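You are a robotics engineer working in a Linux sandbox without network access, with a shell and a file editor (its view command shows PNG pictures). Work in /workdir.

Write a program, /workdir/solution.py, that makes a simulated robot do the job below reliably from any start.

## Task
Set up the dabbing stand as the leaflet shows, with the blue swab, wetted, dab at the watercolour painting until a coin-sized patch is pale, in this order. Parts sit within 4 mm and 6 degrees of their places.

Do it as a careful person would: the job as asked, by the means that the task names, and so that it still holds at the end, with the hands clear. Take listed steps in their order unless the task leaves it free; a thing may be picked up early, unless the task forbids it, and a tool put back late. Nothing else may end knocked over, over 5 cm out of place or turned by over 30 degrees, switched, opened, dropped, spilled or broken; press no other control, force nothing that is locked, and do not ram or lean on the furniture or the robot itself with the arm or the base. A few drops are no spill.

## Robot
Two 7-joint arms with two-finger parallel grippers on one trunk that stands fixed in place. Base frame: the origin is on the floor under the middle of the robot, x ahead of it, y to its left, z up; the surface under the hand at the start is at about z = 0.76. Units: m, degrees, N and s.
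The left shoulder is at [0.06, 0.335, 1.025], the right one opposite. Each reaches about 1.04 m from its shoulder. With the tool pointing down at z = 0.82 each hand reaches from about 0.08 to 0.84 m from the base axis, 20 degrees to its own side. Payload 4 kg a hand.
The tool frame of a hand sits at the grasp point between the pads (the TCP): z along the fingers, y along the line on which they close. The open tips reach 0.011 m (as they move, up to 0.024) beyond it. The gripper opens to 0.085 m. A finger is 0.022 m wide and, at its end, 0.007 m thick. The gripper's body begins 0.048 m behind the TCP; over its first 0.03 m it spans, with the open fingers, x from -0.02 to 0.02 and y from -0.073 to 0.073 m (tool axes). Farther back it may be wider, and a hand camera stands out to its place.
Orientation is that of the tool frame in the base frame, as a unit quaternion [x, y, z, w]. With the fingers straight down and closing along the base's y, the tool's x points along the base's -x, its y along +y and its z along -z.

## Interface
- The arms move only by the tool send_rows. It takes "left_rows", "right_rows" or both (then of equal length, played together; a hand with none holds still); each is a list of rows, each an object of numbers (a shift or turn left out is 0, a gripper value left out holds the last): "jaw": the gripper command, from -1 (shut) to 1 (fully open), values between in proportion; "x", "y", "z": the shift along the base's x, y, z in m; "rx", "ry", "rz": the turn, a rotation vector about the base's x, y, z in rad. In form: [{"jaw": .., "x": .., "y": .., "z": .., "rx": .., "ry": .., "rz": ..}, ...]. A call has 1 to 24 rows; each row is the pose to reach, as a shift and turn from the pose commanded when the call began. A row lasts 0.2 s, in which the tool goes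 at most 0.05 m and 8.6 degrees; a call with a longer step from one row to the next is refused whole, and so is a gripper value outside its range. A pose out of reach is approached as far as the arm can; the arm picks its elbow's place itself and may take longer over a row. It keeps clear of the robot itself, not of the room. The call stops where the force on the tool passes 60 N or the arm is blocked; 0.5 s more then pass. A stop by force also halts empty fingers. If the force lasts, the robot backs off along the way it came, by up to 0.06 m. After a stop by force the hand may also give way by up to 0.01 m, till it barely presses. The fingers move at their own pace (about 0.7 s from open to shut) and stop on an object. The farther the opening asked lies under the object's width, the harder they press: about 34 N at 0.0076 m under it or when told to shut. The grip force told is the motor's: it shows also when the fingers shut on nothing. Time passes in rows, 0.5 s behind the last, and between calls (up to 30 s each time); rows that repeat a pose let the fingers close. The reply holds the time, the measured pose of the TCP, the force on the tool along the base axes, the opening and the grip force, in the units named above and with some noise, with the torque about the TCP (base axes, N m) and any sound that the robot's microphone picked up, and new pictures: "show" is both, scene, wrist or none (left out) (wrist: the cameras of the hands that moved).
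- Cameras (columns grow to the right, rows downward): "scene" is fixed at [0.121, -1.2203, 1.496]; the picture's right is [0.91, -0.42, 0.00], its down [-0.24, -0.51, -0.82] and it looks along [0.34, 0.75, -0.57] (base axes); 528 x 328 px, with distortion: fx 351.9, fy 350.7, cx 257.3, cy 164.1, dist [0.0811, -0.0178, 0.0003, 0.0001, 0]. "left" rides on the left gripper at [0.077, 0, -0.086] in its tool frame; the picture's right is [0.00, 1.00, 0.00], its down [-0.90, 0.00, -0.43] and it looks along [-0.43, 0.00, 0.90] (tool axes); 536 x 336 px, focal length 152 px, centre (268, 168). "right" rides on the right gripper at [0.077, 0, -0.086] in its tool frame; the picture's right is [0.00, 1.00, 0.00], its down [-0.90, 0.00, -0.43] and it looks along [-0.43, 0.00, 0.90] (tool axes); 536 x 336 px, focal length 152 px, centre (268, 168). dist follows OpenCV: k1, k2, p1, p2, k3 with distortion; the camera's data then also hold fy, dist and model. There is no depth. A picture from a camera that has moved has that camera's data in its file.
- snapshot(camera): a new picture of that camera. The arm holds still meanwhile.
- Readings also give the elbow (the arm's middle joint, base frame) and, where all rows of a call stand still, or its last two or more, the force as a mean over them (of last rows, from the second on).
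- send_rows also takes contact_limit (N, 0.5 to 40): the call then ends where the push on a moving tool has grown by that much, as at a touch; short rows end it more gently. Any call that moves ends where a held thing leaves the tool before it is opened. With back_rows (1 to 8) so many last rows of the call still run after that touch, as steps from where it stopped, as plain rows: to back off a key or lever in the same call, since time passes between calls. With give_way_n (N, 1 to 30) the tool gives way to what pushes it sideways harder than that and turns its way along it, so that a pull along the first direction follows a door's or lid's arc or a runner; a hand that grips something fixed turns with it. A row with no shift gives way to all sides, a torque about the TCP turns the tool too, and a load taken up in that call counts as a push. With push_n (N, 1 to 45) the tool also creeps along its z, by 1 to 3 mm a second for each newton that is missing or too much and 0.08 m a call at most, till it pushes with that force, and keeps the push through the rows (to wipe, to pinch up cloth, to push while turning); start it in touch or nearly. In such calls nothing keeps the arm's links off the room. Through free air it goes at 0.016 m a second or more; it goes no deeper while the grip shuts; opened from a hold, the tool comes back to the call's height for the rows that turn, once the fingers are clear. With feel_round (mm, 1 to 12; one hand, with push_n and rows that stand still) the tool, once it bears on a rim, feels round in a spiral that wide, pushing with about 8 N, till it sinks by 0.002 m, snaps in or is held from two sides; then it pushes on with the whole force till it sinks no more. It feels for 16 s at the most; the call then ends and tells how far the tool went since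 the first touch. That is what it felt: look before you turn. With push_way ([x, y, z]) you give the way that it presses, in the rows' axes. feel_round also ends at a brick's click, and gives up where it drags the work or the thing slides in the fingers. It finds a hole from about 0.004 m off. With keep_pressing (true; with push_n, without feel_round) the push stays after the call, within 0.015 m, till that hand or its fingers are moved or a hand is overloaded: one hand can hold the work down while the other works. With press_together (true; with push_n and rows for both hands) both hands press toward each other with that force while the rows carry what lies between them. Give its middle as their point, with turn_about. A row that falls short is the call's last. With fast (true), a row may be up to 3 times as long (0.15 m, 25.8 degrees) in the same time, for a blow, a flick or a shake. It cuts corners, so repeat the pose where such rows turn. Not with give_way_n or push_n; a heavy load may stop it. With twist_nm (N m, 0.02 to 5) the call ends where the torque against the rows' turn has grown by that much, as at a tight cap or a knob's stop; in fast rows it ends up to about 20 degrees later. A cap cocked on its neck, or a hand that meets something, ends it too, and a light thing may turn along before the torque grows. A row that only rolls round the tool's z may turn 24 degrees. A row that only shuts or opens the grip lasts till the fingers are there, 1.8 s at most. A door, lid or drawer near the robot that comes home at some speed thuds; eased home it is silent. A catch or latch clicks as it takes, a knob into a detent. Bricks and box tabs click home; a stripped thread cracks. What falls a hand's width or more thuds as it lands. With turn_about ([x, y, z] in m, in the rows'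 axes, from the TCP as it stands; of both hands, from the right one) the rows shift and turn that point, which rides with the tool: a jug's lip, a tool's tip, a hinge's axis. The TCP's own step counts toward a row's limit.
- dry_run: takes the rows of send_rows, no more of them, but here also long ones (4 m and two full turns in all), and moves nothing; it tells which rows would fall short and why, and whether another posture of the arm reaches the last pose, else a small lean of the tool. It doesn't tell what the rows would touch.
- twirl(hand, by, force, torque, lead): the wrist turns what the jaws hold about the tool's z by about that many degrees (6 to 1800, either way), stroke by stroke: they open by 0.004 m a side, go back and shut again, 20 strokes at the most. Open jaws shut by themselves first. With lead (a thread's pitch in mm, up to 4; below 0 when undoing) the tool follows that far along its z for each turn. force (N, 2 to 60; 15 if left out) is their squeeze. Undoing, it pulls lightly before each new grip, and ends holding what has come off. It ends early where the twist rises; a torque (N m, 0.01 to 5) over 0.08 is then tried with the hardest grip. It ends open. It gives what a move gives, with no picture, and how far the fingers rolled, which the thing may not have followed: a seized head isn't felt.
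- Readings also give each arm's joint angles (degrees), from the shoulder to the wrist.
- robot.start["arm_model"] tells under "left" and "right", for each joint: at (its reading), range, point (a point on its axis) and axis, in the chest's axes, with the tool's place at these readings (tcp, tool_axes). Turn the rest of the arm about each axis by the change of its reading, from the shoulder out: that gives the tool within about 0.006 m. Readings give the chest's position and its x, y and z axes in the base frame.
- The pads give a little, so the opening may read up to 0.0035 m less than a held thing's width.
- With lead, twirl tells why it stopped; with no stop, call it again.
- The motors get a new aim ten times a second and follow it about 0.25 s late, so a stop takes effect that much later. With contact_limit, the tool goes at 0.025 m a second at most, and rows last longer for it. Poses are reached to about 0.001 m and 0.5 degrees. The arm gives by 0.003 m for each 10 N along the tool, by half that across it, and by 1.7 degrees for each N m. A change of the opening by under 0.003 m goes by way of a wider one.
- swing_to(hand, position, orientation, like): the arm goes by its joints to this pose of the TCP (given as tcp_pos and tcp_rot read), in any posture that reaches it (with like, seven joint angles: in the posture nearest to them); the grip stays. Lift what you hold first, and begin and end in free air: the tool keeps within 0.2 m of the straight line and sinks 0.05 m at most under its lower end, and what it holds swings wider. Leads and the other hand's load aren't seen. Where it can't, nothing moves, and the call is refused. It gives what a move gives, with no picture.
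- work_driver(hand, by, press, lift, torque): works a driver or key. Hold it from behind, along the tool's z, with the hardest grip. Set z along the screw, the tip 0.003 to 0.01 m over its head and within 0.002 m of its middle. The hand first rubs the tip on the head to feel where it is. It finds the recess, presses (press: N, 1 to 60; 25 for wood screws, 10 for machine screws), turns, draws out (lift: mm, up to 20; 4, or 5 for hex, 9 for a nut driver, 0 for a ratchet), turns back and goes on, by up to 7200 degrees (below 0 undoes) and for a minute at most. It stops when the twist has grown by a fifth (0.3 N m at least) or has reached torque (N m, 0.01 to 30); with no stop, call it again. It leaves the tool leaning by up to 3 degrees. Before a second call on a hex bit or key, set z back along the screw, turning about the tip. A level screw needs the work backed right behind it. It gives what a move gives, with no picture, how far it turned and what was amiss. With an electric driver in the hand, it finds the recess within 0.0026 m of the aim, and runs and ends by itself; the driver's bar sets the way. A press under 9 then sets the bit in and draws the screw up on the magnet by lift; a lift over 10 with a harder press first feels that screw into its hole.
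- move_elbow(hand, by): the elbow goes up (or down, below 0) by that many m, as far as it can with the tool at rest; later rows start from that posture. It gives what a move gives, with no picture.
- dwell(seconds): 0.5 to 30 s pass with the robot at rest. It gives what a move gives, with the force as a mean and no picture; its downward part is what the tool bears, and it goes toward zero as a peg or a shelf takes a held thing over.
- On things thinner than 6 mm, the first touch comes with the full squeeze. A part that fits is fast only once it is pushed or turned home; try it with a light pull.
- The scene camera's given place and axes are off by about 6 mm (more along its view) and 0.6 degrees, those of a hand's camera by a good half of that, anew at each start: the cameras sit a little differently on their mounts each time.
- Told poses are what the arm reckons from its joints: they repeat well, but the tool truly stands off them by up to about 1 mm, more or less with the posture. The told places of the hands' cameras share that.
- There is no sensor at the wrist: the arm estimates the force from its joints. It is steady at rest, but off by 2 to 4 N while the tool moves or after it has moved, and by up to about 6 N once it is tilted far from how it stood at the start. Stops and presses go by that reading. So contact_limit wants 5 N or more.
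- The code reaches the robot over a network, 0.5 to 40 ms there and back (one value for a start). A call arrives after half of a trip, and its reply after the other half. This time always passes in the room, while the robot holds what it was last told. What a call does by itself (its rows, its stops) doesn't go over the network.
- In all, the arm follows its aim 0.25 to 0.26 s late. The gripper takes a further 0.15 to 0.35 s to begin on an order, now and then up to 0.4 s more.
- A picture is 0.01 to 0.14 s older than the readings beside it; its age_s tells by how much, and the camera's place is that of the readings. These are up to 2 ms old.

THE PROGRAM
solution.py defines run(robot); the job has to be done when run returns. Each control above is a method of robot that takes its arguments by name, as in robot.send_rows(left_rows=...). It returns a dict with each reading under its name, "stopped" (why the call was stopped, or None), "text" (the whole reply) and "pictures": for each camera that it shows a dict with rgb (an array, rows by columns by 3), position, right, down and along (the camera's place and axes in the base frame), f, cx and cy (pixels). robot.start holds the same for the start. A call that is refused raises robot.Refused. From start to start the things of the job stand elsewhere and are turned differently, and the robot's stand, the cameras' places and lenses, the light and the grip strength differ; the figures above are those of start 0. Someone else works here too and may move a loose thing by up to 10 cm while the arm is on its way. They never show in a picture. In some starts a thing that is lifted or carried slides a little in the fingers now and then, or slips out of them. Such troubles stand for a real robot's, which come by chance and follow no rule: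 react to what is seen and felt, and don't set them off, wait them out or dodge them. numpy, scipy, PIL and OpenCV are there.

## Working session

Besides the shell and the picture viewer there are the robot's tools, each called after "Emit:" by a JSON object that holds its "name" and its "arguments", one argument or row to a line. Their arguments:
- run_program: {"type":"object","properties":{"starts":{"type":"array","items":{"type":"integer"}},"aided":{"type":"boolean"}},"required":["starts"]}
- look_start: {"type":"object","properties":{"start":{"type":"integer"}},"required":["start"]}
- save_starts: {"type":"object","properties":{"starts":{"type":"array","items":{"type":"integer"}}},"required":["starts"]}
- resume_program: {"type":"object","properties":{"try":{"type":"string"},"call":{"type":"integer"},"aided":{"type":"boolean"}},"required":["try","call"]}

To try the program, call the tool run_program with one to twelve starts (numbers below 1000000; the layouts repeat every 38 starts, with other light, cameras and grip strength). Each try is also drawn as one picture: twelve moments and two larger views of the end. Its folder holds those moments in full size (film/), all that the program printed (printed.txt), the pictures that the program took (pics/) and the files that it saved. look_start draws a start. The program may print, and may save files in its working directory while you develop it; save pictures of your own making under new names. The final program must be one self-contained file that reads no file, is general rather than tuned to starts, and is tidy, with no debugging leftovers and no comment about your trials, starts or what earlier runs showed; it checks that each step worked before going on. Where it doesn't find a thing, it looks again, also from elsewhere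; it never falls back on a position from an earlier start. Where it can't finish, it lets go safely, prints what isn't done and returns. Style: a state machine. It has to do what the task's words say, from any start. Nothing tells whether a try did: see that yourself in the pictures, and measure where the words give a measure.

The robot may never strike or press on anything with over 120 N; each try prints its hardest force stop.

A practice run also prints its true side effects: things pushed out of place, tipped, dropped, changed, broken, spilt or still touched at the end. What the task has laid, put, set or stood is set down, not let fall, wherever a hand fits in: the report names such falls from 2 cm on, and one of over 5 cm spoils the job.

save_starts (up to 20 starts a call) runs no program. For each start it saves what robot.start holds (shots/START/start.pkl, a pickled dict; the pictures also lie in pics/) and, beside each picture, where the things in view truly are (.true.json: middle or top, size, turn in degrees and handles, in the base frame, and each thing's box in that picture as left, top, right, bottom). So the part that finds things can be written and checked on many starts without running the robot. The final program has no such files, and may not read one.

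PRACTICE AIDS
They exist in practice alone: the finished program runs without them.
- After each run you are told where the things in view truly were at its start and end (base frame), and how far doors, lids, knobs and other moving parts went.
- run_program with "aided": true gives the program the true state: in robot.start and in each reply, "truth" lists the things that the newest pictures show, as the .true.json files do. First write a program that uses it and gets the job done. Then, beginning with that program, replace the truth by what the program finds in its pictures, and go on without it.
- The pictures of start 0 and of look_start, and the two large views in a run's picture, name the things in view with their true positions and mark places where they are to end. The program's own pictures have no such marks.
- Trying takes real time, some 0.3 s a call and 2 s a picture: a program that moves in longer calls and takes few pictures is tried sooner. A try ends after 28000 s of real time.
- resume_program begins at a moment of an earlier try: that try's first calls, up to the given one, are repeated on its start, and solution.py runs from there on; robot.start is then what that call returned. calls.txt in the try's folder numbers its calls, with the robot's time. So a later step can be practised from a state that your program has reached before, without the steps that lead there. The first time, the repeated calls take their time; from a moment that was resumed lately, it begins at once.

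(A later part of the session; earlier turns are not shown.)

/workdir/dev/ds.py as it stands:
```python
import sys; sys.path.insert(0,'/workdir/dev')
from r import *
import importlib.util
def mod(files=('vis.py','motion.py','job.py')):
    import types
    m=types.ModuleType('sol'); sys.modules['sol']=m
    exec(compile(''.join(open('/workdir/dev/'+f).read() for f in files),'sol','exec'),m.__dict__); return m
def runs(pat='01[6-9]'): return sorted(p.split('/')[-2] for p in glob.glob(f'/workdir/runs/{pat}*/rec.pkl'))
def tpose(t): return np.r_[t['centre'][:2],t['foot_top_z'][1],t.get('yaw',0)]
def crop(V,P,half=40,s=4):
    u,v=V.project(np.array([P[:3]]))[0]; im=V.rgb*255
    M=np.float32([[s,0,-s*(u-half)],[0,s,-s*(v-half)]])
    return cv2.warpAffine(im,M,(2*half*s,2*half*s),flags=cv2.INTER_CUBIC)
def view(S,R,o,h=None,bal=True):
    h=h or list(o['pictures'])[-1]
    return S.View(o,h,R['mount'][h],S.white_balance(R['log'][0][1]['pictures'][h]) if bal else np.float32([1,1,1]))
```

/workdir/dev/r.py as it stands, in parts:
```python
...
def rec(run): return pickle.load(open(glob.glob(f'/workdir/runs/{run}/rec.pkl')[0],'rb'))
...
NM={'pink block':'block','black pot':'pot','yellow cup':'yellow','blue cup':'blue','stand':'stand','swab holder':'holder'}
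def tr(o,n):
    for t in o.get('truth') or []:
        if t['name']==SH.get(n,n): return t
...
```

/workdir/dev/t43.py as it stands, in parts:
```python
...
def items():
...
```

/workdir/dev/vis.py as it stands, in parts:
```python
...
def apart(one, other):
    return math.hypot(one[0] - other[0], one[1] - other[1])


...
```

View /workdir/v/a.png

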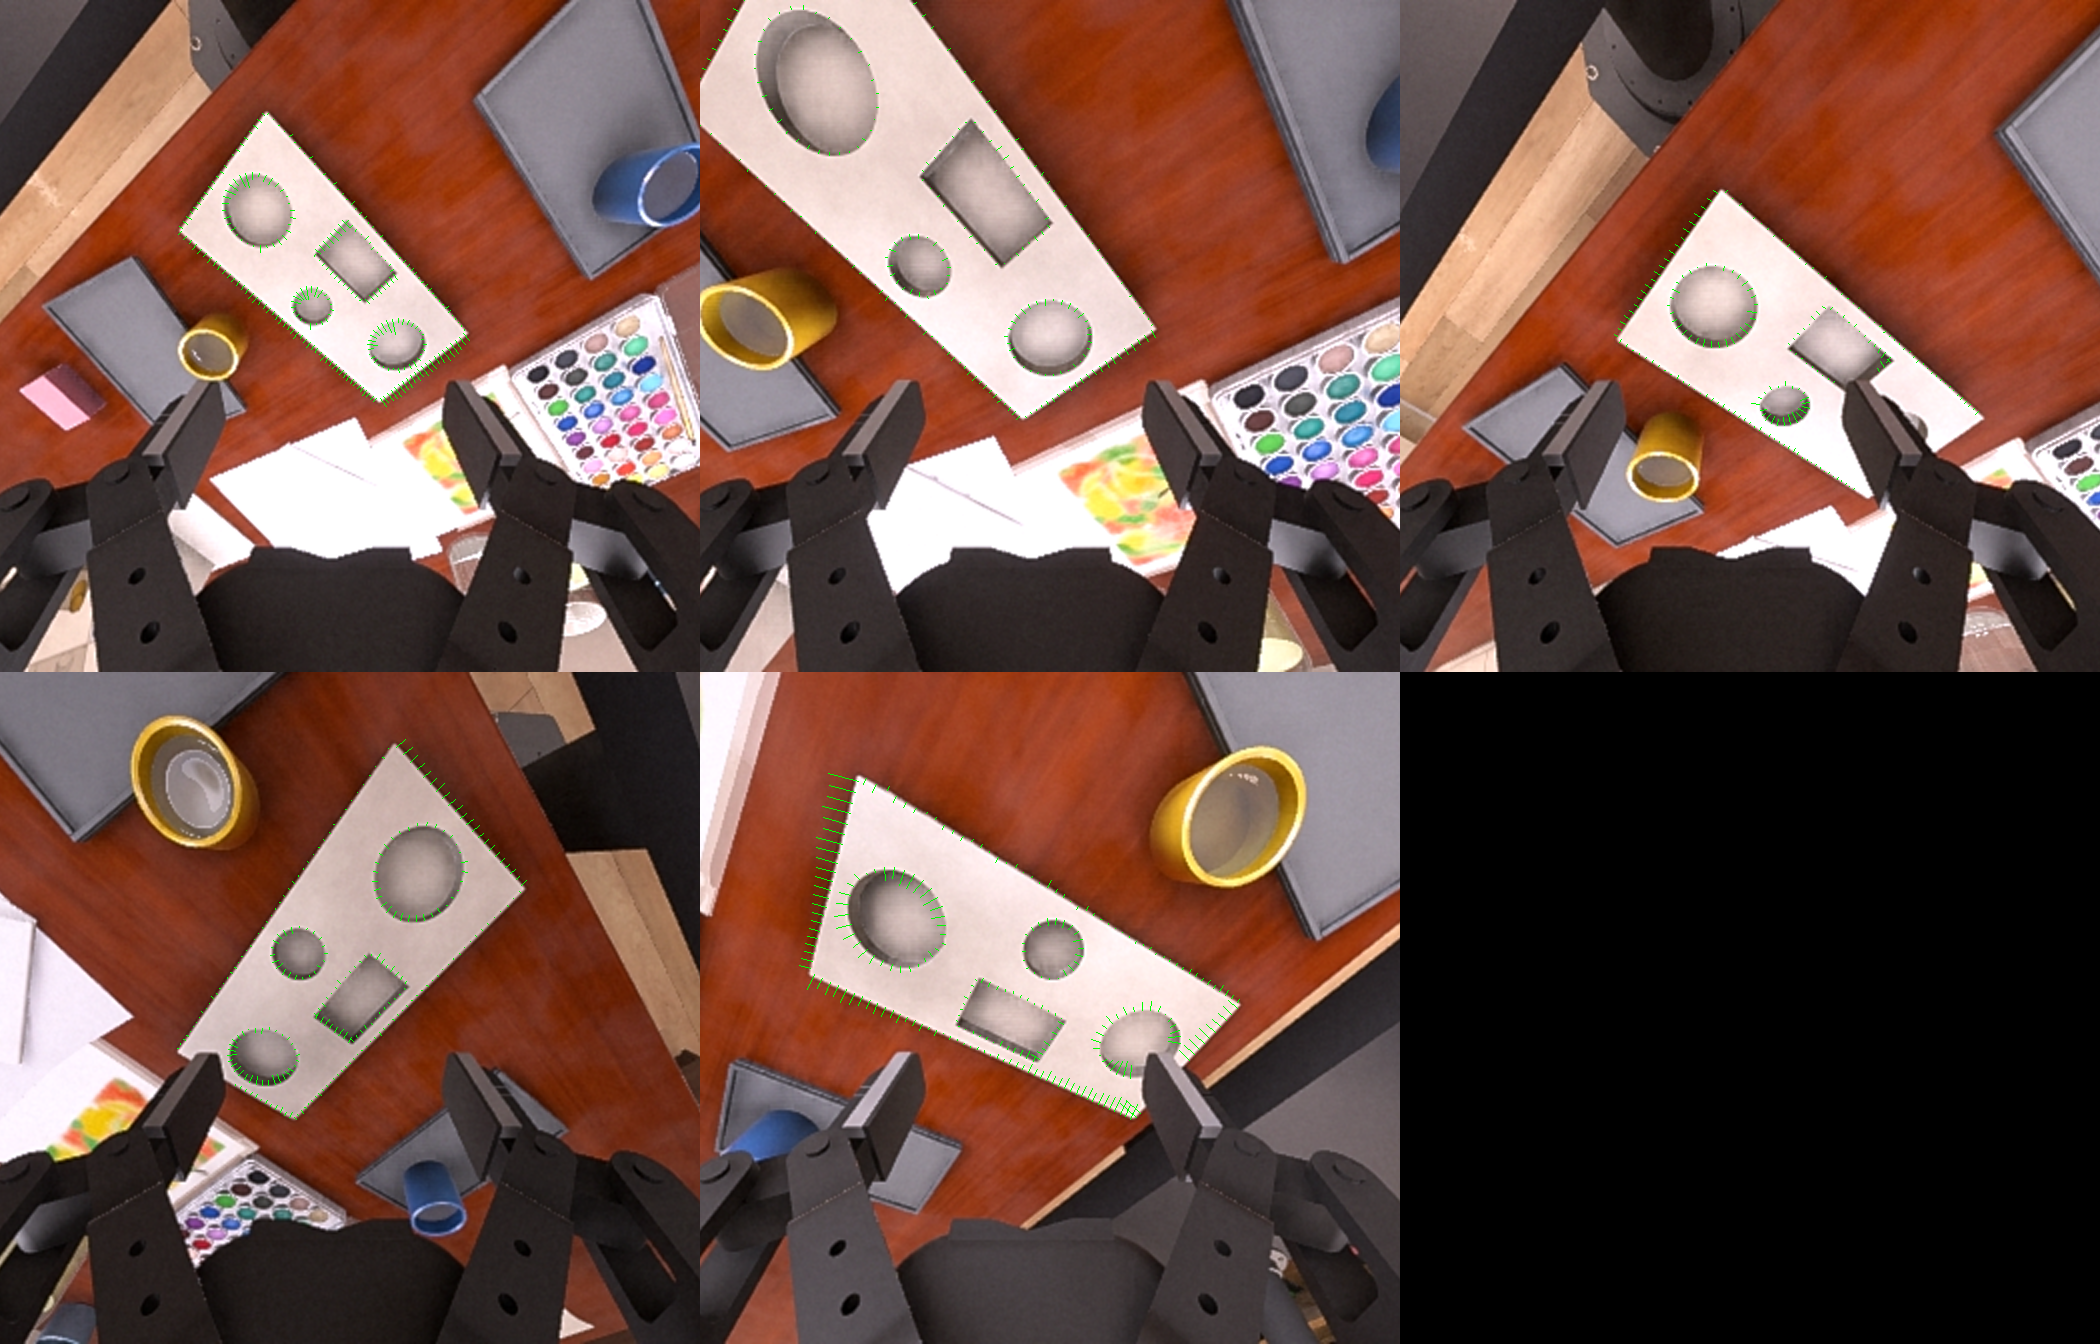

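```bash
cd /workdir/dev; cat > t58.py <<'E'
from ds import *
from collections import defaultdict
S=mod()
D=defaultdict(list)
for run in runs('02[2468]'):
    R=rec(run)
    pics={c:o for t,o,c in R['log']}
    best={}
    for c,fn,name,nv,pose,m,v in R['fits']:
        if c not in pics: continue
        t=tr(pics[c],NM[name])
        if not t or 'foot_top_z' not in t: continue
        e=S.apart(pose,t['centre'])
        if e>0.008: continue
        tag='/'.join(x for x in R['calls'][c][1].split('/') if x[0]!='_')
        k=(c,tag,fn,name,nv)
        if k not in best or m>best[k][0]: best[k]=(m,e,pose[2]-t['foot_top_z'][1],v)
    for (c,tag,fn,name,nv),(m,e,dz,v) in best.items():
        D[tag,fn,name,nv].append((m,e,run,c,v))
for k in sorted(D):
    L=sorted(D[k])
    if len(L)<5: continue
    print(k,len(L),'low:',' '.join(f'{m:.2f}({r[2]}:{r[9:]}/{c})' for m,e,r,c,v in L[:4]),'maxerr %.1f'%(1000*max(x[1] for x in L)),'minvis %.2f'%min(x[4] for x in L))
E
python3 t58.py
```

```text
('calibrate/look', 'calibrate', 'stand', 5) 66 low: 0.81(4:1048/26) 0.81(6:1070/16) 0.81(6:1071/16) 0.83(2:7/16) maxerr 1.9 minvis 0.77
('calibrate/look', 'fit_stand', 'stand', 1) 66 low: 0.99(4:1043/12) 0.99(2:4/22) 0.99(2:7/12) 0.99(4:1043/22) maxerr 7.7 minvis 0.99
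('check_stand/look', 'fit_part', 'black pot', 1) 64 low: 0.88(6:1075/102) 0.88(6:1063/102) 0.90(4:1048/304) 0.90(6:1074/106) maxerr 1.9 minvis 1.00
('check_stand/look', 'fit_part', 'blue cup', 1) 64 low: 0.75(6:1079/305) 0.77(4:1049/103) 0.79(4:1031/397) 0.79(4:1040/101) maxerr 2.2 minvis 0.64
('check_stand/look', 'fit_part', 'pink block', 1) 64 low: 0.75(4:1046/305) 0.75(6:1067/104) 0.77(8:5027/177) 0.77(4:1046/110) maxerr 5.2 minvis 1.00
('check_stand/look', 'fit_part', 'yellow cup', 1) 64 low: 0.86(6:1063/297) 0.89(4:1027/101) 0.91(4:1027/391) 0.93(4:1026/192) maxerr 2.2 minvis 0.84
('check_stand/look', 'fit_stand', 'stand', 1) 64 low: 1.00(6:1068/103) 1.00(6:1068/296) 1.00(6:1079/305) 1.00(4:1035/102) maxerr 1.9 minvis 0.35
('get_ready/look', 'fit_rough', 'black pot', 1) 46 low: 0.72(6:1067/9) 0.90(6:1075/5) 0.93(4:1026/9) 0.93(4:1034/5) maxerr 6.8 minvis 1.00
('get_ready/look', 'fit_rough', 'blue cup', 1) 44 low: 0.91(6:1079/5) 0.93(8:5033/5) 0.93(8:5006/5) 0.96(6:1062/5) maxerr 8.0 minvis 1.00
('get_ready/look', 'fit_rough', 'pink block', 1) 34 low: 0.19(4:1046/9) 0.89(6:1075/9) 0.92(4:1040/5) 0.97(6:1067/9) maxerr 7.5 minvis 1.00
('get_ready/look', 'fit_rough', 'yellow cup', 1) 33 low: 0.96(4:1049/9) 0.96(4:1031/9) 0.98(4:1045/9) 0.98(4:1048/9) maxerr 7.7 minvis 1.00
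('get_ready/look', 'fit_stand', 'stand', 1) 65 low: 0.94(4:1031/9) 0.96(6:1066/5) 0.97(4:1046/5) 0.98(6:1062/9) maxerr 6.9 minvis 0.94
('get_ready/look', 'note', 'black pot', 1) 8 low: 0.70(2:7/5) 0.93(2:12/9) 1.00(2:13/5) 1.00(2:4/9) maxerr 5.7 minvis 1.00
('get_ready/look', 'note', 'blue cup', 1) 6 low: 0.96(2:13/5) 0.98(2:4/5) 1.00(2:4/9) 1.00(2:7/5) maxerr 6.2 minvis 1.00
('get_ready/look', 'note', 'pink block', 1) 5 low: 1.00(2:13/5) 1.00(2:7/9) 1.00(2:4/9) 1.00(2:12/9) maxerr 4.5 minvis 1.00
('get_ready/look', 'note', 'yellow cup', 1) 5 low: 0.98(2:13/9) 1.00(2:13/5) 1.00(2:12/9) 1.00(2:7/9) maxerr 4.3 minvis 1.00
('pick_part/close_on/go', 'close_on', 'black pot', 1) 29 low: 0.75(8:5027/55) 0.78(4:1045/53) 0.82(6:1068/54) 0.85(6:1077/63) maxerr 2.1 minvis 1.00
('pick_part/close_on/go', 'close_on', 'blue cup', 1) 31 low: 0.57(6:1071/87) 0.64(4:1035/89) 0.66(6:1067/91) 0.66(8:5018/87) maxerr 2.3 minvis 1.00
('pick_part/close_on/go', 'close_on', 'pink block', 1) 30 low: 0.92(4:1043/36) 0.95(8:5033/36) 0.97(4:1031/139) 0.98(8:5006/36) maxerr 5.5 minvis 1.00
('pick_part/close_on/go', 'close_on', 'yellow cup', 1) 30 low: 0.71(6:1074/73) 0.75(4:1043/72) 0.79(8:5018/70) 0.79(4:1040/70) maxerr 1.7 minvis 1.00
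('pick_part/look', 'fit_part', 'black pot', 2) 29 low: 0.93(8:5027/53) 0.95(6:1068/52) 0.95(6:1066/58) 0.95(6:1062/51) maxerr 1.7 minvis 1.00
('pick_part/look', 'fit_part', 'blue cup', 2) 31 low: 0.70(6:1079/95) 0.71(4:1046/95) 0.73(6:1070/85) 0.79(4:1027/86) maxerr 1.9 minvis 1.00
('pick_part/look', 'fit_part', 'pink block', 2) 33 low: 0.70(6:1077/37) 0.73(6:1067/37) 0.92(4:1040/34) 0.98(4:1026/34) maxerr 1.6 minvis 1.00
('pick_part/look', 'fit_part', 'yellow cup', 2) 30 low: 0.79(6:1070/68) 0.86(8:5018/68) 0.89(4:1027/68) 0.89(4:1026/71) maxerr 1.6 minvis 1.00
('pick_part/look', 'fit_rough', 'black pot', 1) 43 low: 0.95(6:1066/56) 0.95(4:1026/49) 0.95(8:5015/57) 0.95(6:1068/50) maxerr 4.4 minvis 1.00
('pick_part/look', 'fit_rough', 'blue cup', 1) 40 low: 0.93(6:1070/49) 0.96(4:1046/57) 0.98(4:1044/94) 0.98(4:1045/84) maxerr 6.8 minvis 0.82
('pick_part/look', 'fit_rough', 'pink block', 1) 37 low: 0.69(6:1067/35) 0.70(6:1077/35) 0.94(4:1040/32) 0.98(4:1026/32) maxerr 2.1 minvis 1.00
('pick_part/look', 'fit_rough', 'yellow cup', 1) 43 low: 0.96(6:1075/68) 0.96(4:1031/169) 0.98(6:1079/38) 0.98(6:1077/78) maxerr 3.8 minvis 1.00
('return_swab/carry_swab/go', 'fit_rough', 'swab holder', 1) 19 low: 0.80(4:1026/294) 0.82(4:1026/320) 0.82(4:1026/312) 0.83(4:1026/303) maxerr 3.9 minvis 1.00
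('return_swab/carry_swab/look', 'fit_rough', 'swab holder', 1) 16 low: 0.98(6:1075/301) 1.00(8:5006/160) 1.00(6:1076/284) 1.00(6:1066/289) maxerr 1.8 minvis 1.00
('seat_part/look', 'fit_part', 'black pot', 1) 29 low: 0.97(4:1045/61) 0.97(4:1043/62) 1.00(4:1034/72) 1.00(4:1044/71) maxerr 1.4 minvis 1.00
('seat_part/look', 'fit_part', 'blue cup', 1) 29 low: 0.75(4:1048/98) 0.77(8:5027/97) 0.80(8:5018/97) 0.82(6:1070/95) maxerr 1.8 minvis 1.00
('seat_part/look', 'fit_part', 'pink block', 1) 29 low: 0.97(8:5018/44) 0.98(6:1062/44) 0.98(6:1070/44) 0.98(4:1026/44) maxerr 4.5 minvis 1.00
('seat_part/look', 'fit_part', 'yellow cup', 1) 29 low: 0.91(6:1075/80) 0.96(4:1027/78) 0.96(8:5027/80) 0.98(4:1044/88) maxerr 2.0 minvis 1.00
('seat_part/look', 'fit_stand', 'stand', 1) 120 low: 0.79(6:1079/82) 0.81(4:1049/73) 0.85(4:1026/76) 0.85(6:1077/85) maxerr 1.8 minvis 0.28
('take_swab/swab_in_holder/look', 'fit_rough', 'swab holder', 1) 42 low: 0.83(4:1044/126) 0.90(6:1075/131) 0.90(6:1079/125) 0.92(6:1062/126) maxerr 3.6 minvis 1.00
('take_swab/swab_in_holder/look', 'swab_in_holder', 'swab holder', 2) 45 low: 0.00(8:5015/166) 0.48(8:5015/172) 0.50(8:5015/160) 0.50(8:5015/154) maxerr 3.5 minvis 1.00
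('take_swab/swab_in_holder/look_for/look', 'fit_rough', 'swab holder', 1) 29 low: 0.83(4:1046/123) 0.88(6:1062/123) 0.90(6:1066/118) 0.90(6:1076/113) maxerr 3.4 minvis 1.00
('wet_swab/carry_swab/go', 'wet_swab', 'blue cup', 1) 83 low: 0.62(4:1045/217) 0.68(4:1045/124) 0.70(4:1044/227) 0.70(4:1045/147) maxerr 6.7 minvis 1.00
('wet_swab/carry_swab/go', 'wet_swab', 'yellow cup', 1) 70 low: 0.93(4:1043/215) 0.93(4:1043/169) 0.93(4:1043/238) 0.95(4:1048/198) maxerr 2.7 minvis 1.00
('wet_swab/carry_swab/look', 'wet_swab', 'blue cup', 1) 93 low: 0.62(6:1077/276) 0.62(6:1077/228) 0.62(6:1077/134) 0.68(6:1077/181) maxerr 2.4 minvis 1.00
('wet_swab/carry_swab/look', 'wet_swab', 'yellow cup', 1) 76 low: 0.89(6:1068/239) 0.89(6:1075/232) 0.91(6:1075/255) 0.93(6:1075/209) maxerr 2.3 minvis 1.00
```

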